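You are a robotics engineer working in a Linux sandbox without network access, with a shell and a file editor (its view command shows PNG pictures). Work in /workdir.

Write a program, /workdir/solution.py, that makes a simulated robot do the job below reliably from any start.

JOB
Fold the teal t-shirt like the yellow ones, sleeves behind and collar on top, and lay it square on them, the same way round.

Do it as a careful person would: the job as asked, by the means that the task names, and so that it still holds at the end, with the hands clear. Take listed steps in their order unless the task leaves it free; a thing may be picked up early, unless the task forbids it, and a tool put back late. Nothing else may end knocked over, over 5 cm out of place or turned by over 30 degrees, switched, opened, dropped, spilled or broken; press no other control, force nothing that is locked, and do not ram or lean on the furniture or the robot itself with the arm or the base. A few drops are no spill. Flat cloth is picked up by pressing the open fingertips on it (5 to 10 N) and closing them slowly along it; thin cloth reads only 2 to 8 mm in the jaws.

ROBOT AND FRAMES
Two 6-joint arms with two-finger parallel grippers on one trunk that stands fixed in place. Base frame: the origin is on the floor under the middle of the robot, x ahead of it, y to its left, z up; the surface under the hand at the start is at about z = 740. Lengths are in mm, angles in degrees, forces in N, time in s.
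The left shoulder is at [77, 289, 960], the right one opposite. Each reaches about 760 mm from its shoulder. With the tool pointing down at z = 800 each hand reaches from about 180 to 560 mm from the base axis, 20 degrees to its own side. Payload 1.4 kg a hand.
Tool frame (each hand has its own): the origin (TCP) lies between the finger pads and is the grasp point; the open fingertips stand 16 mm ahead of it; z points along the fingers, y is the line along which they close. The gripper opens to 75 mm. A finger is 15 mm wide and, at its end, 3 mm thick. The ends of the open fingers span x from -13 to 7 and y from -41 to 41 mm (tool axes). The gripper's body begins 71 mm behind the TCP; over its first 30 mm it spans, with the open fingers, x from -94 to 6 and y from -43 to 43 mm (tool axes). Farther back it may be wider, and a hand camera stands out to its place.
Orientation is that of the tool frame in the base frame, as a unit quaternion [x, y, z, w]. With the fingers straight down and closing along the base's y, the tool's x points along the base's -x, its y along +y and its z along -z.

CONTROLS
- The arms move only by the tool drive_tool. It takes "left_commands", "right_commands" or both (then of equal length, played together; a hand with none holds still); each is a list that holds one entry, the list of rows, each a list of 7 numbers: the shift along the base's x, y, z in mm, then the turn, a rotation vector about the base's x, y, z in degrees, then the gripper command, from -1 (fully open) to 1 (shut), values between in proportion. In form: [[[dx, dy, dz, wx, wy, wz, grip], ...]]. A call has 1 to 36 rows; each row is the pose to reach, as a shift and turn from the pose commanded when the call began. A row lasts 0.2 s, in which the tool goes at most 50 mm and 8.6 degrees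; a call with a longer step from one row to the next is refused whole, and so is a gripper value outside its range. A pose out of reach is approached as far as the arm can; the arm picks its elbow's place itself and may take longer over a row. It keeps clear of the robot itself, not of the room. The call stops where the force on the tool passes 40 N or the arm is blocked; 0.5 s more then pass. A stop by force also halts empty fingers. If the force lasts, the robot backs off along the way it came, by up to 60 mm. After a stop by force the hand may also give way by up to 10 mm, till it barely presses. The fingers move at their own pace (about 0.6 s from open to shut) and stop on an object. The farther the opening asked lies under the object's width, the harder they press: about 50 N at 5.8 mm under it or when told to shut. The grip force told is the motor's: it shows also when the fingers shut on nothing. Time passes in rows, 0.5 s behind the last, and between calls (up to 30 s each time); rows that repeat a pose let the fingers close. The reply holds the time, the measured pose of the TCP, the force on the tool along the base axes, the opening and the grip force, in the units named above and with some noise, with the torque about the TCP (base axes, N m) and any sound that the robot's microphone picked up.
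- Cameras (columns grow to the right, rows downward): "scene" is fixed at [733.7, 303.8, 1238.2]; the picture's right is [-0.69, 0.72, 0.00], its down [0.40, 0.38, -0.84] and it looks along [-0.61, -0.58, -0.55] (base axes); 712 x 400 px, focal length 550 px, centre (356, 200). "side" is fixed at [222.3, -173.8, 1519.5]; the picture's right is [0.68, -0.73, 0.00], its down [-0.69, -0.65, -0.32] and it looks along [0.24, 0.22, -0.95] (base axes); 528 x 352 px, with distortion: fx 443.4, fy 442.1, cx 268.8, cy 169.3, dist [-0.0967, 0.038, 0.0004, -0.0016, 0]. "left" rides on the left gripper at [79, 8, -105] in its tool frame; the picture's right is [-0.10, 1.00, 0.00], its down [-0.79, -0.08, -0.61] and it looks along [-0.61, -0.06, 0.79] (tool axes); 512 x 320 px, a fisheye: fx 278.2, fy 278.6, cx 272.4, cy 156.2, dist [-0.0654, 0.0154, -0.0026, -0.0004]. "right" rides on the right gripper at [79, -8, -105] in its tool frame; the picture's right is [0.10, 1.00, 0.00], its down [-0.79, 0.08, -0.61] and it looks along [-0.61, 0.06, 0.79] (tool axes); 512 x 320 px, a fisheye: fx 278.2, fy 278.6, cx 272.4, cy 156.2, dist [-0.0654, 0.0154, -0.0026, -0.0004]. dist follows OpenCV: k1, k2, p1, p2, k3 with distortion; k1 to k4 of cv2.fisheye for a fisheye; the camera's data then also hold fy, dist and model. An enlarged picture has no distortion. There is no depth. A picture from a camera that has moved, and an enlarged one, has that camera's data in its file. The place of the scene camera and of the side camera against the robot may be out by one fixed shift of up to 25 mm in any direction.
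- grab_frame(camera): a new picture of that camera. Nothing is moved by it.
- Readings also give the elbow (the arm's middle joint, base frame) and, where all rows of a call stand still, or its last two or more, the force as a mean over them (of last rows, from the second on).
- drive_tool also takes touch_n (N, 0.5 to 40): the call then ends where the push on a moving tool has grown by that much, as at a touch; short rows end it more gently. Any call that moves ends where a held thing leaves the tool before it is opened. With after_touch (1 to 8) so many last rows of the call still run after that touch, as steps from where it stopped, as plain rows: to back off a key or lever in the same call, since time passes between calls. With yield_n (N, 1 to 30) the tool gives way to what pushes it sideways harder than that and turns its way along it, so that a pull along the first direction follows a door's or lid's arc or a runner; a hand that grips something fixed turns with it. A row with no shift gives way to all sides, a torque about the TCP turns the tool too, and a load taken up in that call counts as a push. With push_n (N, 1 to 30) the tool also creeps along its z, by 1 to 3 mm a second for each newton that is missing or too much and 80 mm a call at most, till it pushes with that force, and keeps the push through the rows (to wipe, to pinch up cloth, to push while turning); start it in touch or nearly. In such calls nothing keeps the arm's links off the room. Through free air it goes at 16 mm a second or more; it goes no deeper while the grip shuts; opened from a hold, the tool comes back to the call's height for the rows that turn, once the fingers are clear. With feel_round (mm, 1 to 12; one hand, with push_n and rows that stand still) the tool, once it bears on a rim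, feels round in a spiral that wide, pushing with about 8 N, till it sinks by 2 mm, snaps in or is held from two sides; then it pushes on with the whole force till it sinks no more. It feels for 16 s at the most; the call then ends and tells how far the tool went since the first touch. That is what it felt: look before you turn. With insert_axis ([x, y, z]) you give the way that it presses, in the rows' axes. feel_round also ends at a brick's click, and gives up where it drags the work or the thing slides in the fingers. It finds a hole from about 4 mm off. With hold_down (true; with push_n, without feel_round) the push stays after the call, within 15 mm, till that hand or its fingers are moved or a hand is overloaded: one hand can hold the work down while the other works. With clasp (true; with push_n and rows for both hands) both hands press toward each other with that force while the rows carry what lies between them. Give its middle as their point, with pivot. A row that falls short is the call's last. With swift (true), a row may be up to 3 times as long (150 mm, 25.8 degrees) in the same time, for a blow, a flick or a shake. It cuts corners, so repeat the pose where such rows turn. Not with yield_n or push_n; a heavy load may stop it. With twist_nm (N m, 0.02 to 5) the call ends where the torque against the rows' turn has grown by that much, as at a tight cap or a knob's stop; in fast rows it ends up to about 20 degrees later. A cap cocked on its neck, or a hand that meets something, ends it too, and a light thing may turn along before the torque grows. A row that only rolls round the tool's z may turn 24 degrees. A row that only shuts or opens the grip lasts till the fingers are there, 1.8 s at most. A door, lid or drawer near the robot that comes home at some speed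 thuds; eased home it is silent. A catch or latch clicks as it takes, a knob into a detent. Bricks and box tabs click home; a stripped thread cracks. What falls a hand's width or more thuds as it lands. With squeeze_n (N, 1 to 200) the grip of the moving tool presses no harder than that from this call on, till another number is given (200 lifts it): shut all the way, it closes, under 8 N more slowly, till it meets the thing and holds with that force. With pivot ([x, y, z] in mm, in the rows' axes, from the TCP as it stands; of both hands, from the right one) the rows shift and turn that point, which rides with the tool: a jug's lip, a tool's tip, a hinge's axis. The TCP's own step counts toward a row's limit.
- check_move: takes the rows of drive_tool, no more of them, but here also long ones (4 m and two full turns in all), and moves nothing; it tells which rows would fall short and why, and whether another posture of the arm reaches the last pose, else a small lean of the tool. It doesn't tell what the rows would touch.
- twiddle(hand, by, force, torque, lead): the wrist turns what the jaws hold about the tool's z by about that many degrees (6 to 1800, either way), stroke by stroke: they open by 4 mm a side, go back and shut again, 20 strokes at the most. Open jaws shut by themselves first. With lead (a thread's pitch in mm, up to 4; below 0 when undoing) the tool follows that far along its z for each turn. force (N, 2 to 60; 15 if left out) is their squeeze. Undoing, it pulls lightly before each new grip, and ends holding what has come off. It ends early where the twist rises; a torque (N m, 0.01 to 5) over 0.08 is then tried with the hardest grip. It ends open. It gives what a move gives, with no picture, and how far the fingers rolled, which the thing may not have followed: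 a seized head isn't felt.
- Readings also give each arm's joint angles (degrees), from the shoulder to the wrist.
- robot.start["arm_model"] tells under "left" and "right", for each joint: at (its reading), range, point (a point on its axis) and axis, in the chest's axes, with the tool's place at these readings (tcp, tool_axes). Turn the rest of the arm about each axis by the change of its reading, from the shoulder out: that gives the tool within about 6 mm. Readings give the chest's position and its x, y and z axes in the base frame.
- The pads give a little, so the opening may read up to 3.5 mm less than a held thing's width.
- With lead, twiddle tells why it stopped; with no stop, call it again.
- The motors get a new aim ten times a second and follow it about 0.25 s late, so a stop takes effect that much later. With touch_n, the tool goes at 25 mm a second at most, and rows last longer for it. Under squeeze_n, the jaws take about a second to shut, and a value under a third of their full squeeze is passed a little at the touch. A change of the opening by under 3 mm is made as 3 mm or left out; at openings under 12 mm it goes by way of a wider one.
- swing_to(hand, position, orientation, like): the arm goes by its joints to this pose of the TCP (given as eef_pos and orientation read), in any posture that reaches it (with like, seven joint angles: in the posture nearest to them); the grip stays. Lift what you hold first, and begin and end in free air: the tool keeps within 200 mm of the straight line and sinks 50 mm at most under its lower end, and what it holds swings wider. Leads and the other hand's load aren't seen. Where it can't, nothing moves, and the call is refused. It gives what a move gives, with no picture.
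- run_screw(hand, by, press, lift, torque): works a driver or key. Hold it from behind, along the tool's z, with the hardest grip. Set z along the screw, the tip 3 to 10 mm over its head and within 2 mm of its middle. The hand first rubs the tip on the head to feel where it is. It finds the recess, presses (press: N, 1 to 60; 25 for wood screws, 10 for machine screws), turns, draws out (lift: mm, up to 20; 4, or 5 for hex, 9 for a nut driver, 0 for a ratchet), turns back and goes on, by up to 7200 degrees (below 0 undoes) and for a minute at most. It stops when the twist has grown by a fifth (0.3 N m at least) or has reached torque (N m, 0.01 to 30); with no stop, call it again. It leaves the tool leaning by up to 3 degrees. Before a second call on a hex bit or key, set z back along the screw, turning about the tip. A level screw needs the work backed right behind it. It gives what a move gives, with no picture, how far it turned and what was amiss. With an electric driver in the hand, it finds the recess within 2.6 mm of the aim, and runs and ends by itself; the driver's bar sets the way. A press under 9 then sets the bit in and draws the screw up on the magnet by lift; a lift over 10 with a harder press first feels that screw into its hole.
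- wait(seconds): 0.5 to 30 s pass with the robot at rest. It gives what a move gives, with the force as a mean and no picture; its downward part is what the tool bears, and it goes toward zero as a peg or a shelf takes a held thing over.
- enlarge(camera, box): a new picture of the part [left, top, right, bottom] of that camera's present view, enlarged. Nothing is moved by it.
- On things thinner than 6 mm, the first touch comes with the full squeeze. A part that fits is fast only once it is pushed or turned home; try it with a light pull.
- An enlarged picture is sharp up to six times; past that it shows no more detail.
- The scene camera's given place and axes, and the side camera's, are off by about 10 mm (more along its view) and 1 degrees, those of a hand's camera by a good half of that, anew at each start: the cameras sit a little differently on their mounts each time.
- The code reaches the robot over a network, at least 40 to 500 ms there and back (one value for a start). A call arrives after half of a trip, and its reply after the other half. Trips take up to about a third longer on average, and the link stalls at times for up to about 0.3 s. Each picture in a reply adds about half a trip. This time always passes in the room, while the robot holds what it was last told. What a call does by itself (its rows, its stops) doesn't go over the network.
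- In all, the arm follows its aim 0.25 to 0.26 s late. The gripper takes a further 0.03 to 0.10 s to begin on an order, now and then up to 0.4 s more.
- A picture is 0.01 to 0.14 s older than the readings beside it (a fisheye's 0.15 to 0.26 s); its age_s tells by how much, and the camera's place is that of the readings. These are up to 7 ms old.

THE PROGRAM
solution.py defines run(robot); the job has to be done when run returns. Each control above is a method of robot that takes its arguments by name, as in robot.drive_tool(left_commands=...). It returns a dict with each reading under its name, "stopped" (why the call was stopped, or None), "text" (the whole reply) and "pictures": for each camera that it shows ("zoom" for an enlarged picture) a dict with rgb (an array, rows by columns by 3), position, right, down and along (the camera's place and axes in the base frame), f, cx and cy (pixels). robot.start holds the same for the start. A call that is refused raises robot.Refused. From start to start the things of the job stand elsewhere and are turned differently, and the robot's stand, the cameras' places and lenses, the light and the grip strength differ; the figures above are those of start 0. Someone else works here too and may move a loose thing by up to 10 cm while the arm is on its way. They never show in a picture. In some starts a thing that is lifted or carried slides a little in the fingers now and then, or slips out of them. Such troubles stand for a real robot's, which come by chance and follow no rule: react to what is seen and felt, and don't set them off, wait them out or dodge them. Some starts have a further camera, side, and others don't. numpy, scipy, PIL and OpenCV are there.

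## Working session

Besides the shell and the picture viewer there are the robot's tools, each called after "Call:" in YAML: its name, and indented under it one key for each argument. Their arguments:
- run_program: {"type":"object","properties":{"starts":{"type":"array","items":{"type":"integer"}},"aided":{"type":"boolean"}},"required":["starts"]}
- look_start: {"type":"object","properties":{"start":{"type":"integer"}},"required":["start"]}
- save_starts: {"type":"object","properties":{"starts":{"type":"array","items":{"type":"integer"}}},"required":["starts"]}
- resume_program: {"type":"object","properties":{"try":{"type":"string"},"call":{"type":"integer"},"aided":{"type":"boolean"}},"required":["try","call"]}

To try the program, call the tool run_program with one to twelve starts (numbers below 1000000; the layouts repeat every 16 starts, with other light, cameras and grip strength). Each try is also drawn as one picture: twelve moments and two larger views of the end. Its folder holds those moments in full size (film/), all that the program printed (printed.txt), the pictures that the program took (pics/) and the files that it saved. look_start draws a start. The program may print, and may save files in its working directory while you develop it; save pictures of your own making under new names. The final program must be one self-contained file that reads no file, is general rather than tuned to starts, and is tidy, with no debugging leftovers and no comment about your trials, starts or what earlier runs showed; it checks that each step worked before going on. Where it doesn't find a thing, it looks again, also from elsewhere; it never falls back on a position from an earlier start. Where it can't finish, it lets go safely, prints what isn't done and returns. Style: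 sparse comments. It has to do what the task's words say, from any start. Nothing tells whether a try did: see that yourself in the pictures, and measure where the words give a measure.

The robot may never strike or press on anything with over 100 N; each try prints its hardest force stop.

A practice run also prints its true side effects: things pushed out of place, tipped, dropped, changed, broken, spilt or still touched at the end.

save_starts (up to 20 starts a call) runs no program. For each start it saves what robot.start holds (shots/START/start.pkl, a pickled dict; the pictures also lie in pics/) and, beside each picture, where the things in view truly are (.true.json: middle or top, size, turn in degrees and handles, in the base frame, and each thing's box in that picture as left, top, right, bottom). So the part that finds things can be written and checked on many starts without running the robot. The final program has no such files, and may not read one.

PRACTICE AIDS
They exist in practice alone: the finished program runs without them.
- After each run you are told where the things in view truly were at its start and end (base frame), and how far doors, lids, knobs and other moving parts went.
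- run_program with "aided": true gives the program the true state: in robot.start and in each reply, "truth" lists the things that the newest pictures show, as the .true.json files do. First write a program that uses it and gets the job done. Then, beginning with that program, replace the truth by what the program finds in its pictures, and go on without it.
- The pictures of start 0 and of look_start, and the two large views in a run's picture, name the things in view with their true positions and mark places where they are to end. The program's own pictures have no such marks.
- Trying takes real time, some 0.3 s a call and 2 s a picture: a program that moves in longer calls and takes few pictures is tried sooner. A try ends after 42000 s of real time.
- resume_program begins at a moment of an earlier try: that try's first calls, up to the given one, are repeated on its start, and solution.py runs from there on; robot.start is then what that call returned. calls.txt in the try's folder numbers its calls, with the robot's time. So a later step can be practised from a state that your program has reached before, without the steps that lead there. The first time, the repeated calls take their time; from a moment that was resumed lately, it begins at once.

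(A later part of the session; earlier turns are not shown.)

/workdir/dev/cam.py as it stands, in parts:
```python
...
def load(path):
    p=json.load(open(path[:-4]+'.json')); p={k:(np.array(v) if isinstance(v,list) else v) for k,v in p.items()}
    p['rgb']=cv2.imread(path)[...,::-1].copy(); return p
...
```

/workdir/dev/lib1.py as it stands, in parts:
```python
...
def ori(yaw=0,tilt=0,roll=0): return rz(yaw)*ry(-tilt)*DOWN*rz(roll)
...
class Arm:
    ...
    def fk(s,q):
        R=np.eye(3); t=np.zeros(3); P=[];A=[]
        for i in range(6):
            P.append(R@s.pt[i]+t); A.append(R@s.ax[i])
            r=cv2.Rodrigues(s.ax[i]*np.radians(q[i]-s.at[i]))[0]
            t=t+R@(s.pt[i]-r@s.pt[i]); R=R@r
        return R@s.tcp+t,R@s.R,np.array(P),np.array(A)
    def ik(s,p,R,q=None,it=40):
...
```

```bash
cd /workdir; cat dev/e6.py; cat dev/cal2.py; cat dev/cal3.py; cat dev/dry.py
```

```text
import sys,pickle
POSES=[(330,150,950,0,0,0),(330,150,830,0,0,0),(400,180,960,-80,5,0),(400,180,830,-90,0,0),(300,130,850,-90,0,0),(450,150,830,-90,25,0),(560,120,820,-35,25,0),(350,130,830,60,0,0),
 (280,140,900,-45,0,0),(480,90,900,-90,25,30),(300,90,860,-90,25,25),(420,140,1020,-30,20,0),(330,150,950,0,0,0),(350,150,930,30,-10,0),(520,120,900,-60,35,0),(400,180,960,-80,5,0),(380,220,900,-110,0,0),(300,200,980,-40,0,0)]
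def run(robot):
    b=Bot(robot); dry=type(robot).__name__=='Fake'; rec=[]
    if not dry: sys.stdout=open('log.txt','w')
    t=[t for t in robot.start['truth'] if 'teal' in t['name']][0]; h=t['own_corners'][0][0]; c=t['centre'][1]
    def keep(r,tag): rec.append((tag,{k:v for k,v in r.items() if k not in('text',)}))
    keep(robot.start,'start')
    for x,y,z,yaw,tilt,lean in POSES:
        g={}
        for k,s in(('left',1),('right',-1)):
            p=[x,s*y+c*.5,z]; R=ry(-lean)*ori(s*yaw,tilt); g[k]=[(p,R,-1),(p,R,-1,2)]
        b.path(g,45,'pose')
        for k in HS: keep(robot.grab_frame(camera=k),k)
    for yaw,tilt,x in((0,0,h+90),(-90,0,h+150),(-90,25,h+120)):
        P={'left':np.array([x,c+222,TZ]),'right':np.array([x,c-(222 if yaw else 215),TZ])}; R={'left':ori(yaw,tilt),'right':ori(-yaw,tilt)}
        b.path({k:[(P[k]+[0,0,90],R[k],gcmd(48)),(P[k]+[0,0,25],R[k]),(P[k]+[0,0,25],None)] for k in HS},45,'hover')
        for k in HS: keep(robot.grab_frame(camera=k),k)
        for z in(12,4,-4,-12,-20):
            b.path({k:[(P[k]+[0,0,z],None,None,2),(P[k]+[0,0,z],None,None,2)] for k in HS},45,'touch'); keep(b.st,'touch%d'%z)
            if z in(-4,-20):
                for k in HS: keep(robot.grab_frame(camera=k),'t'+k)
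        b.path({k:[(P[k]+[0,0,90],None)] for k in HS},45,'up')
    if not dry:
        for tag,r in rec:
            for p in r.get('pictures',{}).values(): p['rgb']=cv2.imencode('.png',np.asarray(p['rgb']))[1]
        pickle.dump(rec,open('rec.pkl','wb'))
from vis import *
import pickle,sys
from lib1 import TIP,Arm
def loadrec(s):
    rec=pickle.load(open(f'../runs/009_start{s}/rec.pkl','rb'))
    for tag,r in rec:
        for p in r.get('pictures',{}).values(): p['rgb']=cv2.imdecode(p['rgb'],1)
    for cam,sg in(('left',1),('right',-1)):
        st=rec[0][1]; A=lambda p:np.array([p['right'],p['down'],p['along']]).T
        M=Rot.from_quat(st[cam+'_orientation']).inv()*Rot.from_matrix(A(st['pictures'][cam])); arm=Arm(st['arm_model'][cam],np.array([0,0,960.])); arm.rng=arm.rng+[-9,9]; q=arm.at
        for tag,r in rec:
            if tag in(cam,'t'+cam):
                p=r['pictures'][cam]; R=Rot.from_matrix(A(p))*M.inv(); pos=np.array(p['position'])-R.apply([79,8*sg,-105]); q=arm.ik(pos,R,q)[0]
                r[cam+'_orientation']=R.as_quat(); r[cam+'_eef_pos']=pos; r[cam+'_joint angles']=np.insert(q,2,0); r[cam+'_contact_force']=None
    return rec
if __name__=='__main__':
  out={}
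  for s in [0,2,3,4,5,6,7,10,11,13,14,15]:
    rec=loadrec(s); st=rec[0][1]
    t=[t for t in st['truth'] if 'teal' in t['name']][0]; o=np.array([t['own_corners'][1][0]-.3,t['centre'][1]])
    for cam in('left','right'):
        L=[]
        for tag,r in rec:
            if tag not in(cam,'start','t'+cam): continue
            R=Rot.from_quat(r[cam+'_orientation']); tip=np.array(r[cam+'_eef_pos'])+R.apply(TIP)
            v=View(r['pictures'][cam],tip); px=v.outline('teal')
            if len(px)<30: continue
            ry=v.rays(px[::2])
            f=lambda e:np.r_[distance(v.ground(ry,743,e)-o,SHIRT),e[:3]/4,e[3:]/10]
            e=np.zeros(6)
            for sc,lo in((10,'soft_l1'),(2,'cauchy'),(1,'cauchy')): res=least_squares(f,e,loss=lo,f_scale=sc); e=res.x
            d=f(e)[:-6]; ok=abs(d)<3
            J=np.array([(f(e+1e-3*k)-f(e))/1e-3 for k in np.eye(6)]).T[:-6][ok]
            L.append(dict(tag=tag,q=np.array(r[cam+'_joint angles'])[[0,1,3,4,5,6]],tip=tip,R=R.as_matrix(),e=e,H=J.T@J,n=ok.sum(),med=np.median(abs(d)),lever=v.lever,axes=v.axes,F=r[cam+'_contact_force']))
        out[s,cam]=(st['arm_model'][cam],L,[(tag,r[cam+'_eef_pos'],r[cam+'_orientation'],r[cam+'_joint angles'],r[cam+'_contact_force']) for tag,r in rec if tag.startswith('touch')])
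        if s in(0,10):
            print(s,cam)
            for l in L: print(l['tag'][:2],l['tip'].round(),l['q'].round(),l['n'],'%.1f'%l['med'],l['e'].round(1))
  pickle.dump(out,open('/tmp/cal.pkl','wb'))
from vis import *
import pickle,sys
from lib1 import TIP,Arm
np.set_printoptions(suppress=True,linewidth=200)
D=pickle.load(open('/tmp/cal.pkl','rb'))
rv=lambda v:cv2.Rodrigues(np.radians(v))[0]
def grav(arm,q):
    p,R,P,A=arm.fk(q); pts=[((P[1]+P[2])/2,1.0,2),((P[2]+P[3])/2,1.0,3),(P[3],.5,4),(P[4],.4,5),(p-R[:,2]*120,.9,6)]
    return np.array([sum(m*np.cross(c-P[j],[0,0,-1])@A[j] for c,m,k in pts if k>j) for j in range(6)])/1000
def pred(arm,l,x):
    p0,R0,_,_=arm.fk(l['q']); p,R,_,_=arm.fk(l['q']+x[:6]+np.r_[0,x[12:15],0,0]*l['g'])
    dR=R@R0.T; tip=l['tip']+(p+R@TIP-p0-R0@TIP)+x[15:18]
    Rt=dR@l['R']; cam=tip+dR@l['lever']+Rt@x[9:12]; E=Rt@rv(x[6:9])@l['R'].T
    return np.r_[np.degrees(cv2.Rodrigues(E)[0].ravel()),cam-E@l['lever']-l['tip']],tip-l['tip']
X=[]
for (s,cam),(m,L,T) in D.items():
    arm=Arm(m,np.array([0,0,960.])); L=[l for l in L if l['tip'][2]>760 and l['n']>90 and l['med']<.65]
    for l in L:
        l['g']=grav(arm,l['q']); C=np.linalg.inv(l['H']/12+1e-6*np.eye(6))+np.diag([.1,.1,.1,.5,.5,.5])**2; l['W']=np.linalg.cholesky(np.linalg.inv(C)).T
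    line=f'{s} {cam[0]} n={len(L)}'
    for name,sg,sb in(('off',1e-3,1e-3),('grav',3,1e-3),('base',3,10)):
        pr=np.r_[[5]*6,[.6]*3,[6]*3,[sg]*3,[sb]*3]
        f=lambda y:np.r_[np.concatenate([l['W']@(pred(arm,l,y*pr)[0]-l['e']) for l in L]),y]
        r=least_squares(f,np.zeros(18),loss='soft_l1',max_nfev=8); x=r.x*pr
        line+=f' {name}:{np.sqrt(np.mean(r.fun[:-18]**2)):.2f}'
        if name=='off': x0=x
        if name=='grav': x1=x
    tips=np.array([pred(arm,l,x1)[1] for l in L])
    print(line,'dq',x0[:6].round(1),'mount',x0[6:12].round(1),'| g',x1[12:15].round(1),'base',x[15:].round(),'tip err',tips.mean(0).round(),tips.std(0).round(),flush=True); X.append(x0)
print(np.mean(X,0).round(2),np.std(X,0).round(2))
import sys, pickle, json, glob, numpy as np, importlib.util
from scipy.spatial.transform import Rotation as Rot
sys.path.insert(0,'/workdir/dev')
import lib1
def seg(a,b,r):
    n=max(2,int(np.linalg.norm(b-a)/15)); return np.c_[np.linspace(a,b,n),np.full(n,r)]
def body(arm,q):
    p,R,P,A=arm.fk(q); T=lambda *v:p+R@np.array(v,float)
    return {'upper':seg(P[1],P[2],45),'fore':seg(P[2],P[3],38),'wrist':np.vstack([seg(P[3],P[4],38),seg(P[4],P[5],35),seg(P[5],T(-44,0,-90),33)]),
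     'grip':np.vstack([seg(T(x,-30,-86),T(x,30,-86),17) for x in(-80,-44,-8)]+[seg(T(-3,0,-70),T(-3,0,0),12)]),'cam':seg(T(-20,0,-125),T(88,0,-115),16)}
class Fake:
    class Refused(Exception): pass
    def __init__(s,i):
        s.start=pickle.load(open(f'/workdir/shots/{i}/start.pkl','rb')); th={}
        for f in sorted(glob.glob(f'/workdir/shots/{i}/pics/*.true.json')):
            for t in json.load(open(f))['things']: th[(t['name'],tuple(t['centre']))]=t
        s.start['truth']=list(th.values()); s.st=dict(s.start)
        s.arm={h:lib1.Arm(s.start['arm_model'][h],np.array([0,0,960.])) for h in lib1.HS}
        for a in s.arm.values(): a.rng=a.rng+[-3,3]; a.rng[2,0]=5
        s.q={h:s.arm[h].at.copy() for h in lib1.HS}
        s.c={h:(np.array(s.st[h+'_eef_pos']),Rot.from_quat(s.st[h+'_orientation'])) for h in lib1.HS}
    def drive_tool(s,left_commands=None,right_commands=None,**kw):
        cm={h:np.array(c[0]) for h,c in(('left',left_commands),('right',right_commands)) if c}
        n=len(next(iter(cm.values()))); assert n<=36; worst=(1e9,); err=0; low=1e9; plate=1e9
        for c in cm.values():
            d=np.diff(np.vstack([np.zeros(7),c]),axis=0); assert np.linalg.norm(d[:,:3],axis=1).max()<=(150 if kw.get('swift') else 50)
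        for i in range(n):
            for h,c in cm.items():
                s.q[h],e=s.arm[h].ik(s.c[h][0]+c[i,:3],Rot.from_rotvec(c[i,3:6],degrees=True)*s.c[h][1],s.q[h]); err=max(err,e)
            B={h:body(s.arm[h],s.q[h]) for h in lib1.HS}
            for a,u in B['left'].items():
                for b,v in B['right'].items():
                    d=(np.linalg.norm(u[:,None,:3]-v[None,:,:3],axis=2)-u[:,None,3]-v[None,:,3]).min(); worst=min(worst,(round(d),a,b,i))
            for h in B:
                u=np.vstack([B[h]['cam'],B[h]['wrist']]); low=min(low,(u[:,2]-u[:,3]).min()-740)
                plate=min(plate,(np.maximum(u[:,0]-150,u[:,2]-850)-u[:,3]).min())
        for h,c in cm.items():
            p=s.c[h][0]+c[-1,:3]; R=Rot.from_rotvec(c[-1,3:6],degrees=True)*s.c[h][1]
            s.st[h+'_eef_pos']=p.tolist(); s.st[h+'_orientation']=R.as_quat().tolist(); s.st[h+'_gripper_width']=max(4,37.5*(1-c[-1,6]))
            s.c[h]=(p-[0,0,10*('push_n' in kw)],R)
        s.st['t']=round(s.st['t']+0.2*n+0.8,1)
        if err>3 or worst[0]<15 or plate<15 or low<10: print(f'DRY t={s.st["t"]} rows={n} ikerr={err:.0f} gap={worst} low={low:.0f} plate={plate:.0f} qL={s.q["left"].round()} qR={s.q["right"].round()}')
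        return dict(s.st)
    def grab_frame(s,camera): s.st['t']+=0.4; return dict(s.st)
    def wait(s,seconds): s.st['t']+=seconds; return dict(s.st)
if __name__=='__main__':
    sp=importlib.util.spec_from_file_location('sol','/workdir/solution.py'); m=importlib.util.module_from_spec(sp); sp.loader.exec_module(m)
    m.Bot.log=lambda s,tag:print('     ',tag,end=' ^\n') if 0 else None
    for i in sys.argv[1:]: print('== start',i); f=Fake(int(i)); m.run(f); print('   total',round(f.st['t']))
```

```bash
cd /workdir/dev; ls -la /tmp/cal.pkl; cat > cal4.py <<'E'
from vis import *
import pickle,sys
from lib1 import TIP,Arm
np.set_printoptions(suppress=True,linewidth=220,precision=2)
D=pickle.load(open('/tmp/cal.pkl','rb'))
def fkv(arm,Q):
    n=len(Q); R=np.tile(np.eye(3),(n,1,1)); t=np.zeros((n,3)); P=[];A=[]
    for i in range(6):
        P.append(R@arm.pt[i]+t); A.append(R@arm.ax[i])
        r=Rot.from_rotvec(np.outer(Q[:,i]-arm.at[i],arm.ax[i]),degrees=True).as_matrix()
        t=t+np.einsum('nij,nj->ni',R,arm.pt[i]-r@arm.pt[i]); R=R@r
    return R@arm.tcp+t,R@arm.R,np.stack(P,1),np.stack(A,1)
def grav(arm,Q):
    p,R,P,A=fkv(arm,Q); pts=[((P[:,1]+P[:,2])/2,1.0,2),((P[:,2]+P[:,3])/2,1.0,3),(P[:,3],.5,4),(P[:,4],.4,5),(p-R[:,:,2]*120,.9,6)]
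    return np.stack([sum(m*(np.cross(c-P[:,j],[0,0,-1])*A[:,j]).sum(1) for c,m,k in pts if k>j) for j in range(6)],1)/1000
class Data:
    def __init__(s,m,L):
        s.arm=Arm(m,np.array([0,0,960.])); s.L=L
        for k in('q','tip','R','e','lever'): setattr(s,k,np.array([l[k] for l in L]))
        s.g=grav(s.arm,s.q); s.p0,s.R0,_,_=fkv(s.arm,s.q)
        s.W=np.array([np.linalg.cholesky(np.linalg.inv(np.linalg.inv(l['H']/12+1e-6*np.eye(6))+np.diag([.1,.1,.1,.5,.5,.5])**2)).T for l in L])
        s.dirn=np.sign(np.diff(np.vstack([s.q[:1],s.q]),axis=0))
    def pred(s,x):
        dq=x[:6]+x[12:18]*s.g+x[21:27]*np.radians(s.q-s.arm.at)+x[27:33]*s.dirn
        p,R,_,_=fkv(s.arm,s.q+dq)
        dR=R@s.R0.transpose(0,2,1); tip=s.tip+(p+R@TIP-s.p0-s.R0@TIP)+x[18:21]
        Rt=dR@s.R; cam=tip+np.einsum('nij,nj->ni',dR,s.lever)+Rt@x[9:12]; E=Rt@Rot.from_rotvec(x[6:9],degrees=True).as_matrix()@s.R.transpose(0,2,1)
        return np.c_[Rot.from_matrix(E).as_rotvec(degrees=True),cam-np.einsum('nij,nj->ni',E,s.lever)-s.tip],tip-s.tip
    def res(s,x): return np.einsum('nij,nj->ni',s.W,s.pred(x)[0]-s.e)
if __name__=='__main__':
  X={}
  for (s,cam),(m,L,T) in D.items():
    L=[l for l in L if l['tip'][2]>760 and l['n']>90 and l['med']<.65]; d=Data(m,L)
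    line=f'{s} {cam[0]} n={len(L)}'
    for name,sg,sb,sc,sd in(('off',0,0,0,0),('grav',3,0,0,0),('base',3,10,0,0),('gain',3,0,2,0),('dir',3,0,0,1)):
        pr=np.r_[[5]*6,[.6]*3,[6]*3,[sg]*6,[sb]*3,[sc]*6,[sd]*6]; on=pr>0
        def full(y): x=np.zeros(33); x[on]=y*pr[on]; return x
        w=np.ones(len(L))
        y=np.zeros(on.sum())
        for it in range(4):
            y=least_squares(lambda y:np.r_[(w[:,None]*d.res(full(y))).ravel(),y],y,max_nfev=10).x
            r=np.sqrt((d.res(full(y))**2).mean(1)); w=1/np.sqrt(1+(r/2)**4)
        line+=f' {name}:{np.median(r):.2f}/{(r>3).sum()}'; X.setdefault(name,[]).append(full(y))
    x=X['grav'][-1]; tips=d.pred(x)[1]
    print(line,'dq',x[:6].round(1),'mount',x[6:12].round(1),'| g',x[12:18].round(1),'tip err',tips.mean(0).round(),tips.std(0).round(),flush=True)
  for k in X: print(k,'\n',np.mean(X[k],0).round(2),'\n',np.std(X[k],0).round(2))
E
time python3 cal4.py
```

```text
-rw-r--r-- 1 agent agent 672417 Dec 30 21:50 /tmp/cal.pkl
0 l n=21 off:2.47/9 grav:1.76/4 base:1.19/1 gain:1.55/3 dir:1.60/3 dq [ 1.2 -5.5  8.  -6.3  0.5  0.4] mount [ 0.1  0.4  0.1  7.  -3.9 -7.2] | g [-0.   2.1 -6.2  1.5  5.2 -1.3] tip err [ 3. -9.  3.] [3. 2. 5.]
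0 r n=22 off:1.20/1 grav:1.11/0 base:1.14/0 gain:1.00/0 dir:1.00/0 dq [ 0.9 -1.2  0.5 -1.2  2.5  5.5] mount [ 0.5 -0.   0.1  1.6 -0.3 -0.6] | g [ 0.   0.7 -1.1  3.3  6.1  0.3] tip err [4. 2. 4.] [3. 2. 2.]
2 l n=17 off:1.11/0 grav:0.80/0 base:0.79/0 gain:0.71/0 dir:0.64/0 dq [-0.6 -2.4  2.4 -1.8 -1.1  4.7] mount [-0.2  0.5  0.   1.5 -4.4  1.7] | g [-0.   1.  -2.1  3.   5.2  0.3] tip err [ 0. -3.  3.] [2. 2. 2.]
2 r n=18 off:1.32/1 grav:1.28/1 base:1.10/0 gain:1.15/0 dir:1.05/0 dq [-0.1  1.7 -2.2  2.   0.8 -0.7] mount [-0.8  0.4  0.  -0.  -3.  11.4] | g [-0.  -0.6  0.5  3.6 -0.1 -1.6] tip err [ 2. -3.  1.] [1. 1. 1.]
3 l n=20 off:1.55/3 grav:1.36/1 base:1.23/0 gain:1.22/0 dir:1.23/1 dq [-1.6  2.9 -0.9  2.2 -2.4  1.1] mount [ 0.1 -0.1 -0.1 -1.7  2.9  1.3] | g [-0.  -1.  -2.1  6.3 -0.8 -2.5] tip err [-1.  2. -3.] [2. 2. 2.]
3 r n=18 off:1.26/2 grav:1.09/3 base:1.11/0 gain:1.12/0 dir:0.99/1 dq [-0.1  2.9 -2.1  2.   0.1  0.5] mount [-0.2 -0.7 -0.1  1.5  4.4 -2.4] | g [ 0.  -1.3 -0.2  3.1 -1.6 -0.4] tip err [ 1. -0. -1.] [0. 1. 1.]
4 l n=21 off:1.84/6 grav:1.64/5 base:1.31/0 gain:1.43/3 dir:1.29/5 dq [-1.   4.9 -4.7  4.2  0.1 -1.8] mount [-0.5 -0.5 -0.1  8.   4.2 -7.9] | g [-0.  -1.8  1.6  5.2 -1.3 -1.7] tip err [ 2.  7. -4.] [1. 2. 4.]
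4 r n=18 off:1.11/1 grav:1.19/0 base:1.06/0 gain:1.05/0 dir:0.89/0 dq [-0.7  1.8 -2.6  2.1  0.5  2.2] mount [ 0.1  0.3  0.1  0.2 -1.7 -6.1] | g [ 0.  -0.7  0.8  5.5  2.6 -1.2] tip err [ 2. -4.  2.] [2. 1. 1.]
5 l n=21 off:1.21/5 grav:1.14/5 base:1.08/3 gain:1.12/2 dir:1.11/4 dq [ 0.8  1.9 -1.1  1.3  2.3 -0.5] mount [ 0.2 -0.3  0.1 -2.3 -3.5  2.2] | g [ 0.  -0.5 -1.3  1.9  2.  -0. ] tip err [ 3.  2. -1.] [1. 1. 2.]
5 r n=21 off:1.24/0 grav:1.23/0 base:1.18/0 gain:1.04/0 dir:1.02/0 dq [-0.4 -1.8  1.5 -1.  -1.1 -0.1] mount [ 0.3  0.3  0.1  4.1 -4.1 14.1] | g [-0.   0.7 -1.5  2.   4.2  0.2] tip err [1. 1. 4.] [1. 1. 1.]
6 l n=20 off:1.77/4 grav:1.59/4 base:1.32/0 gain:1.17/1 dir:1.20/4 dq [-0.8  4.  -3.   3.8 -0.4  0.3] mount [ 0.1 -0.2 -0.2 -5.2  6.2  1.6] | g [ 0.  -1.5 -0.8  6.4 -1.2 -0.3] tip err [ 0.  3. -1.] [1. 1. 2.]
6 r n=17 off:0.99/0 grav:0.91/0 base:1.01/0 gain:1.00/0 dir:0.88/0 dq [ 0.6  2.1 -1.9  1.9  2.2  1.6] mount [ 0.4  0.5  0.1 -1.1 -5.3 -5. ] | g [ 0.  -0.9 -0.4  2.3 -0.1  0. ] tip err [ 2. -2.  1.] [1. 1. 2.]
7 l n=18 off:1.37/3 grav:1.35/3 base:1.31/1 gain:1.17/1 dir:1.08/1 dq [-0.9  1.2 -1.7  1.2  0.1  5.9] mount [-0.3  0.4 -0.   1.9 -3.  -8.7] | g [-0.  -0.4  0.5  3.6  1.4 -0.1] tip err [1. 2. 1.] [3. 2. 1.]
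7 r n=16 off:1.38/4 grav:1.37/4 base:1.30/4 gain:1.31/4 dir:1.09/4 dq [ 0.5 -0.6  2.8 -2.2  2.   3.7] mount [-0.1 -0.8 -0.  -6.7  3.5  2.2] | g [-0.  -0.2 -3.4  1.3  2.9 -0. ] tip err [ 4.  1. -1.] [2. 2. 2.]
10 l n=22 off:1.51/7 grav:1.45/3 base:1.19/0 gain:1.19/1 dir:1.23/3 dq [ 0.   2.9 -3.4  2.2  0.6 -2.6] mount [-0.  -0.3  0.   3.4  1.8 -2.5] | g [-0.  -1.   0.8  3.8  0.4 -1. ] tip err [5. 2. 0.] [1. 1. 1.]
10 r n=17 off:3.91/11 grav:3.83/10 base:1.13/0 gain:2.32/7 dir:2.55/6 dq [-3.3 10.9 -8.5 10.2 -1.4 -4.4] mount [ -0.5  -1.1   0.1   4.2  -5.7 -12.8] | g [ 0.  -3.   0.7  2.9 -0.8 -0. ] tip err [  0. -21. -14.] [4. 2. 9.]
11 l n=20 off:1.35/1 grav:1.24/1 base:1.12/1 gain:1.20/1 dir:1.15/1 dq [ 0.7 -0.8  2.2 -1.4  1.3  0.8] mount [  0.4  -0.7   0.    4.9  -1.7 -10.3] | g [-0.   0.2 -3.1  3.7  3.2 -1.6] tip err [ 3. -2.  2.] [1. 1. 2.]
11 r n=20 off:1.27/0 grav:1.18/0 base:1.23/0 gain:1.11/0 dir:0.99/0 dq [-0.5  1.7 -1.8  1.3 -1.3 -1.7] mount [ 0.6  0.2  0.  -0.5 -2.3 10.1] | g [ 0.  -0.7  0.1  2.9  1.9 -0.1] tip err [3. 1. 1.] [1. 1. 1.]
13 l n=22 off:1.57/4 grav:1.38/4 base:1.14/0 gain:1.24/1 dir:1.13/3 dq [ 0.8  2.4 -0.7  1.6  2.2 -2.7] mount [-0.2 -0.2 -0.   7.2  3.7 -5.3] | g [-0.  -0.8 -2.5  2.6  1.9 -0.6] tip err [ 4.  2. -1.] [2. 2. 2.]
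13 r n=18 off:1.14/1 grav:1.10/1 base:1.08/1 gain:0.99/0 dir:0.87/1 dq [-0.  -0.9  0.7 -1.3  0.   0.4] mount [-0.1  0.1  0.  -5.2  0.6 -8.5] | g [-0.   0.1 -0.2  0.1  3.8 -0.4] tip err [3. 2. 2.] [1. 0. 1.]
14 l n=22 off:1.70/2 grav:1.44/2 base:1.16/0 gain:1.29/1 dir:1.36/2 dq [-0.3 -4.2  3.6 -4.  -1.   1.6] mount [-0.  -0.1  0.1  1.4 -4.5  2.8] | g [-0.   1.4 -0.8  1.7  7.3 -0.6] tip err [ 2. -4.  4.] [2. 1. 3.]
14 r n=19 off:1.37/1 grav:1.41/1 base:1.12/1 gain:1.34/1 dir:1.15/2 dq [ 0.8 -0.7  1.3 -2.3  1.  -3.5] mount [  0.3   0.4  -0.1   4.4   0.3 -11.1] | g [ 0.  -0.1 -0.2 -1.2  0.7 -0.3] tip err [ 5.  2. -0.] [2. 2. 2.]
15 l n=20 off:2.63/7 grav:2.02/6 base:1.38/2 gain:1.43/3 dir:1.27/4 dq [ 0.6  5.3 -4.1  4.3  2.8 -2.8] mount [-0.7 -0.6  0.   8.1  2.4 -6.5] | g [ 0.  -1.9 -0.7  5.3  2.2 -0.7] tip err [ 4.  5. -2.] [2. 2. 4.]
15 r n=18 off:1.37/0 grav:1.30/0 base:1.20/0 gain:1.22/0 dir:1.16/1 dq [ 0.9 -0.5  1.6 -1.3  1.7 -0. ] mount [  0.1  -0.3   0.1   4.   -4.  -10.1] | g [ 0.   0.  -2.4  0.4  0.9 -0.8] tip err [4. 2. 1.] [1. 1. 2.]
off 
 [-0.07  0.84 -1.    0.6   0.5   0.37 -0.02 -0.16  0.02  1.48 -0.76 -3.02  0.    0.    0.    0.    0.    0.    0.    0.    0.    0.    0.    0.    0.    0.    0.    0.    0.    0.    0.    0.    0.  ] 
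 [0.96 2.36 2.58 3.25 1.39 2.67 0.36 0.46 0.07 4.09 3.6  7.08 0.   0.   0.   0.   0.   0.   0.   0.   0.   0.   0.   0.   0.   0.   0.   0.   0.   0.   0.   0.   0.  ]
grav 
 [-0.1   1.17 -0.6   0.73  0.5   0.34 -0.03 -0.09  0.02  1.7  -0.72 -2.39 -0.   -0.42 -1.    2.97  1.91 -0.6   0.    0.    0.    0.    0.    0.    0.    0.    0.    0.    0.    0.    0.    0.    0.  ] 
 [0.99 3.32 3.25 3.24 1.4  2.66 0.36 0.45 0.07 4.02 3.51 7.13 0.   1.11 1.68 1.86 2.42 0.72 0.   0.   0.   0.   0.   0.   0.   0.   0.   0.   0.   0.   0.   0.   0.  ]
base 
 [-0.11 -0.12  0.78  0.3   0.47  0.32 -0.02 -0.02  0.02  2.4  -0.66  0.47  0.   -0.07 -0.9   4.06  4.48 -0.81  5.05 -0.66  3.    0.    0.    0.    0.    0.    0.    0.    0.    0.    0.    0.    0.  ] 
 [ 0.4   0.8   1.34  2.81  1.49  2.7   0.36  0.43  0.06  4.35  3.19  6.55  0.    0.34  1.68  1.87  1.27  0.79 12.67  4.3   2.51  0.    0.    0.    0.    0.    0.    0.    0.    0.    0.    0.    0.  ]
gain 
 [-0.26 -0.57 -1.28  1.1   0.49  0.2  -0.02  0.02  0.02  1.72 -0.79 -0.45 -0.    1.7  -0.59 -0.18  4.08 -0.92  0.    0.    0.   -0.74 -1.47  0.35 -0.36  0.2  -0.06  0.    0.    0.    0.    0.    0.  ] 
 [1.21 2.79 2.82 3.22 1.39 2.73 0.36 0.46 0.07 4.15 3.35 7.16 0.   1.29 1.71 2.08 1.59 0.81 0.   0.   0.   1.31 1.58 0.22 0.44 0.68 0.07 0.   0.   0.   0.   0.   0.  ]
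dir 
 [-0.11  1.05 -0.95  0.74  0.51  0.32 -0.02  0.    0.02  1.9  -0.75 -2.45  0.   -0.24 -0.51  1.9   3.84 -0.66  0.    0.    0.    0.    0.    0.    0.    0.    0.   -0.14 -0.03  0.06 -0.04 -0.03 -0.12] 
 [0.97 3.37 3.23 3.18 1.4  2.65 0.37 0.45 0.07 4.14 3.37 7.27 0.   1.09 1.61 1.63 1.93 0.78 0.   0.   0.   0.   0.   0.   0.   0.   0.   0.05 0.04 0.03 0.07 0.11 0.08]
real	0m13.648s
user	0m13.748s
sys	0m0.064s
```

```bash
cd /workdir/dev; cat > cal5.py <<'E'
from cal4 import *
X=[]
for (s,cam),(m,L,T) in D.items():
    L=[l for l in L if l['tip'][2]>760 and l['n']>90 and l['med']<.65]; d=Data(m,L)
    pr=np.r_[[5]*6,[.6]*3,[6]*3,[5]*6,[30]*3,[0]*6,[0.3]*6]; on=pr>0
    def full(y): x=np.zeros(33); x[on]=y*pr[on]; return x
    w=np.ones(len(L)); y=np.zeros(on.sum())
    for it in range(4):
        y=least_squares(lambda y:np.r_[(w[:,None]*d.res(full(y))).ravel(),y],y,max_nfev=10).x
        r=np.sqrt((d.res(full(y))**2).mean(1)); w=1/np.sqrt(1+(r/2)**4)
    x=full(y); tips=d.pred(x)[1]; X.append(x)
    print(f'{s:2d} {cam[0]} {np.median(r):.2f}/{(r>2.5).sum()}','dq',x[:6].round(1),'mnt',x[6:12].round(1),'g',x[13:18].round(1),'base',x[18:21].round(),'tip',tips.mean(0).round(),tips.std(0).round(),'t0',tips[0].round(),flush=True)
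print(np.mean(X,0),np.std(X,0),sep='\n')
print(d.g.mean(0),d.g.std(0)); print(d.arm.pt,d.arm.ax,d.arm.tcp,d.arm.at)
E
time python3 cal5.py
```

```text
 0 l 0.97/2 dq [-0.2  0.7  2.  -5.7  0.6 -0.9] mnt [ 0.3  0.4  0.1  6.8 -2.2 -4. ] g [-0.3 -3.8  4.6  7.3 -5.4] base [-23.  -1.   8.] tip [  1. -10.   6.] [2. 3. 6.] t0 [  2. -12.   2.]
 0 r 0.99/0 dq [ 0.4  0.8 -1.3 -1.4  2.6  5.1] mnt [ 0.5  0.1  0.1  2.1 -0.6  3.1] g [-0.  -0.2  6.6 10.2 -2.2] base [-8.  2.  7.] tip [4. 2. 8.] [3. 2. 2.] t0 [6. 3. 6.]
 2 l 0.54/0 dq [-0.7 -0.8  0.5 -1.7 -1.2  4.6] mnt [-0.2  0.6  0.   1.1 -4.5  4.9] g [ 0.5 -1.2  4.3  7.8 -2.2] base [-6.  1.  4.] tip [-0. -3.  7.] [2. 2. 2.] t0 [ 2. -4.  6.]
 2 r 0.90/1 dq [ 0.1  0.7 -1.7  1.4  0.8 -0.5] mnt [-0.8  0.8  0.   1.3 -2.5 12.6] g [-0.3  1.4  0.3  9.3 -3.3] base [4. 1. 2.] tip [ 3. -2.  3.] [1. 1. 1.] t0 [ 4. -3.  4.]
 3 l 0.90/0 dq [-1.1  0.4  0.9  1.5 -2.5  1.5] mnt [ 0.   0.3 -0.1 -1.9  1.6  4.5] g [ 0.3 -1.9  6.2  9.4 -5.6] base [9. 2. 4.] tip [1. 3. 1.] [2. 2. 2.] t0 [4. 2. 4.]
 3 r 0.94/0 dq [-0.4 -0.1  0.3  1.3  0.1  0.2] mnt [-0.3 -0.3 -0.1  2.   5.2  0.5] g [-0.1  0.1  4.8  7.2 -2.9] base [9. 4. 3.] tip [ 3. -1.  3.] [1. 1. 1.] t0 [ 5. -2.  3.]
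 4 l 1.01/0 dq [-0.3 -0.4 -0.1  3.3 -0.1 -1.2] mnt [-0.6  0.  -0.  10.1  2.4 -4.1] g [ 0.2  1.1  5.5 12.7 -5.9] base [21. -1.  1.] tip [6. 8. 1.] [2. 3. 4.] t0 [ 7. 10.  3.]
 4 r 0.89/0 dq [-0.2  0.6 -1.4  1.5  0.4  2.6] mnt [ 0.1  0.6  0.1  1.  -1.  -3.8] g [-0.1  0.9  5.9 10.2 -4. ] base [ 6. -2.  4.] tip [ 4. -4.  5.] [2. 1. 1.] t0 [ 5. -3.  6.]
 5 l 0.85/3 dq [ 0.2 -1.4  1.1  1.4  2.3 -1. ] mnt [ 0.2 -0.2  0.1 -2.  -3.8  4. ] g [ 0.5 -1.   3.2  4.8 -0.4] base [ 9. -6. -2.] tip [4. 2. 1.] [2. 2. 1.] t0 [3. 3. 2.]
 5 r 0.91/0 dq [-0.3  0.3 -1.5 -0.7 -1.   0.1] mnt [ 0.3  0.5  0.1  3.9 -4.  15.4] g [ 0.2  0.4  0.9  7.3 -1.6] base [-6. -4.  3.] tip [1. 1. 5.] [1. 1. 1.] t0 [-0.  3.  6.]
 6 l 1.06/0 dq [-0.5 -0.   0.6  3.  -0.5  0.5] mnt [ 0.1  0.3 -0.1 -4.5  4.6  3.6] g [ 0.1 -1.6  6.4 10.4 -3.8] base [14. -1.  1.] tip [3. 4. 2.] [2. 2. 2.] t0 [5. 5. 4.]
 6 r 0.83/0 dq [ 0.5 -0.6 -0.3  1.7  2.2  1.5] mnt [ 0.4  0.8  0.1 -0.4 -4.3 -3.1] g [ 0.3 -0.   0.8  7.8  0.3] base [8. 3. 0.] tip [ 4. -2.  4.] [1. 1. 1.] t0 [ 5. -3.  4.]
 7 l 0.97/1 dq [-0.1  0.  -0.1  1.   0.1  6.6] mnt [-0.4  0.8 -0.   2.4 -3.8 -4.9] g [ 0.2 -0.8  7.1  9.4 -1.3] base [5. 4. 4.] tip [2. 2. 5.] [4. 2. 1.] t0 [5. 0. 6.]
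 7 r 1.23/4 dq [ 0.1 -3.   2.4 -1.6  2.1  3.4] mnt [-0.1 -0.8 -0.  -6.8  4.  -1. ] g [ 1.3 -1.6  1.5  3.   0. ] base [ 2.  5. -7.] tip [ 4.  2. -2.] [1. 1. 2.] t0 [ 6.  3. -4.]
10 l 1.01/0 dq [-0.4 -0.7  0.3  1.6  0.7 -3.1] mnt [ 0.1 -0.2  0.   5.   1.7  1.2] g [ 0.2 -0.   6.7  7.5 -2.9] base [12. -7.  3.] tip [7. 1. 4.] [1. 2. 1.] t0 [6. 2. 5.]
10 r 0.89/0 dq [ 0.1  1.6 -2.1  9.4 -2.3 -1. ] mnt [-0.3 -0.4  0.   7.3 -3.1 -0.4] g [-0.1  2.1  5.1 11.3  1.7] base [42. -9. -1.] tip [  6. -23.  -2.] [ 3.  5. 10.] t0 [ 11. -31.   5.]
11 l 0.97/1 dq [ 0.1  0.8  0.1 -1.5  1.4  0.4] mnt [ 0.5 -0.5  0.   5.6 -1.1 -7.6] g [-0.3 -1.3  4.1  9.4 -5.1] base [-7. -2.  5.] tip [ 2. -3.  5.] [1. 1. 2.] t0 [ 3. -6.  3.]
11 r 0.85/0 dq [-0.7 -0.3 -0.4  1.3 -1.3 -1.9] mnt [ 0.6  0.5  0.  -0.4 -1.8 12.9] g [ 0.2 -0.4  4.3  8.6  0.1] base [5. 2. 1.] tip [4. 1. 4.] [1. 1. 1.] t0 [3. 0. 5.]
13 l 0.95/0 dq [ 0.1 -0.7  1.6  1.4  2.2 -3.4] mnt [-0.2  0.1 -0.   7.3  3.1 -0.9] g [ 0.3 -2.4  5.9  8.  -1.8] base [ 8. -7.  3.] tip [4. 2. 4.] [2. 2. 1.] t0 [4. 4. 4.]
13 r 0.87/1 dq [-0.1  0.1 -0.9 -1.5  0.1  0.3] mnt [-0.2  0.3  0.  -4.3  0.6 -6.4] g [-0.1  1.4  1.5 11.3 -1.9] base [-3. -0.  5.] tip [4. 3. 5.] [1. 1. 1.] t0 [4. 2. 4.]
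14 l 0.98/1 dq [-0.7  0.2 -0.7 -3.6 -0.9  1.3] mnt [ 0.1 -0.   0.1  1.3 -3.9  4. ] g [-0.1  0.5  3.4  9.4 -5.3] base [-15.   3.   4.] tip [ 1. -4.  6.] [2. 2. 3.] t0 [ 1. -6.  4.]
14 r 1.12/2 dq [-0.2  0.5 -0.3 -2.5  1.1 -4.5] mnt [ 0.2  0.6 -0.1  5.  -0.  -6.7] g [-0.3  1.2  0.7  6.7 -1. ] base [-7.  5.  7.] tip [5. 3. 4.] [2. 2. 2.] t0 [4. 2. 3.]
15 l 1.02/1 dq [ 0.3 -0.4  2.3  3.   2.9 -3. ] mnt [-0.6 -0.3  0.   9.4  1.9 -4.3] g [ 0.  -2.5  6.6 12.8 -5.1] base [18. -9.  2.] tip [5. 5. 0.] [3. 3. 3.] t0 [4. 6. 3.]
15 r 0.97/0 dq [ 0.1  0.8  0.4 -1.4  1.8 -0.8] mnt [-0.1 -0.3  0.1  4.4 -4.7 -9. ] g [-0.5 -1.7  1.8  4.2 -3.6] base [-7.  4.  3.] tip [3. 3. 2.] [1. 1. 2.] t0 [4. 5. 1.]
[-0.15 -0.04  0.07  0.46  0.47  0.28 -0.02  0.15  0.02  2.32 -0.68  0.43 -0.    0.09 -0.48  4.09  8.58 -2.63  3.66 -0.56  2.61  0.    0.    0.    0.    0.    0.   -0.12 -0.04  0.06 -0.05 -0.04 -0.1 ]
[ 0.39  0.91  1.21  2.87  1.49  2.68  0.36  0.44  0.06  4.29  3.06  6.4   0.    0.37  1.43  2.2   2.4   2.09 12.97  4.26  2.98  0.    0.    0.    0.    0.    0.    0.02  0.04  0.03  0.04  0.03  0.06]
[ 0.    0.84  0.53 -0.   -0.01  0.  ] [0.   0.12 0.05 0.02 0.02 0.  ]
[[  60.  -300.   919.1]
 [  74.5 -286.3  960. ]
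 [ 125.5 -238.2 1214.5]
 [ 307.1  -66.9 1250.5]
 [ 335.9  -39.7 1176.5]
 [ 306.9  -66.4 1141.2]] [[ 0.    0.    1.  ]
 [-0.69  0.73  0.  ]
 [-0.69  0.73  0.  ]
 [-0.69  0.73  0.  ]
 [-0.73 -0.69 -0.  ]
 [-0.01  0.01 -1.  ]] [ 262.   -65.7 1010.5] [43.33 15.38 80.2  84.31 89.29 42.58]
real	0m3.697s
user	0m3.823s
sys	0m0.044s
```

```bash
cd /workdir/dev; cat > cal6.py <<'E'
from cal4 import *
# anchor model: the offsets' shift at a nominal posture is taken out; common gravity terms fitted over all arms
ds=[]
for (s,cam),(m,L,T) in D.items():
    L=[l for l in L if l['tip'][2]>760 and l['n']>90 and l['med']<.65]; ds.append((s,cam,Data(m,L)))
def jac(arm,p):
    from lib1 import ori
    q=arm.ik(np.array(p,float),ori(0))[0]; pp,R,P,A=arm.fk(q); return np.radians(np.cross(A,pp-P).T)
def fit(d,pr,x0,J):
    on=pr>0
    def full(y):
        x=x0.copy(); x[on]+=y*pr[on]; x[18:21]-=J@x[:6]; return x
    w=np.ones(len(d.L)); y=np.zeros(on.sum())
    for it in range(3):
        y=least_squares(lambda y:np.r_[(w[:,None]*d.res(full(y))).ravel(),y],y,max_nfev=10).x
        r=np.sqrt((d.res(full(y))**2).mean(1)); w=1/np.sqrt(1+(r/2)**4)
    x=full(y); x[18:21]+=J@x[:6]
    return x,np.sum(6*4*np.arctan((r/2)**2))+y@y,np.median(r)
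x0=np.zeros(33); x0[27:33]=[-.12,-.04,.06,-.05,-.04,-.1]; x0[13:18]=[0,-.5,4,8.6,0]
pr=np.r_[.5,.7,.7,4,2,3.5,[.45]*3,4,4,6,0,.5,1,2,2,0,[3]*3,[0]*12]
for nom in((350,300,900),(350,220,900),(350,150,900),(350,380,900)):
    X=[];C=0
    for s,cam,d in ds:
        J=jac(d.arm,np.array(nom)*[1,1 if cam=='left' else -1,1]); x,c,m=fit(d,pr,x0,J); X.append(x*np.where(np.isin(np.arange(33),[19]),1 if cam=='left' else -1,1)); C+=c
    print(nom,round(C)); print(np.mean(X,0)[:21],np.std(X,0)[:21],sep='\n')
E
time python3 cal6.py
```

```text
(350, 300, 900) 4173
[-0.14  0.01  0.11  0.42  0.47  0.29  0.01  0.19  0.02  2.45 -0.69  0.04  0.    0.05 -0.6   4.25  9.59  0.    1.03  0.43  2.24]
[0.38 0.34 0.58 2.9  1.48 2.63 0.34 0.41 0.08 4.12 2.92 6.4  0.   0.16 0.76 1.04 0.68 0.   2.87 1.27 1.98]
(350, 220, 900) 4199
[-0.14  0.02  0.11  0.42  0.48  0.3   0.01  0.19  0.02  2.44 -0.69  0.06  0.    0.05 -0.61  4.27  9.6   0.    1.54  0.97  2.14]
[0.38 0.34 0.59 2.89 1.48 2.62 0.34 0.4  0.07 4.16 2.96 6.38 0.   0.16 0.78 1.04 0.7  0.   2.8  2.6  2.04]
(350, 150, 900) 4261
[-0.13  0.05  0.09  0.42  0.48  0.31  0.01  0.19  0.03  2.43 -0.68  0.09  0.    0.05 -0.62  4.28  9.6   0.    2.08  1.31  2.03]
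[0.38 0.33 0.61 2.88 1.48 2.61 0.34 0.4  0.09 4.19 3.   6.36 0.   0.15 0.82 1.04 0.71 0.   3.02 4.5  2.15]
(350, 380, 900) 4198
[-0.14  0.03  0.09  0.42  0.47  0.28  0.01  0.19  0.02  2.45 -0.69  0.03  0.    0.05 -0.57  4.24  9.59  0.    0.69 -0.12  2.31]
[0.39 0.34 0.58 2.9  1.47 2.64 0.34 0.41 0.1  4.1  2.89 6.42 0.   0.16 0.75 1.06 0.68 0.   3.21 3.16 2.02]
real	0m9.082s
user	0m9.207s
sys	0m0.044s
```

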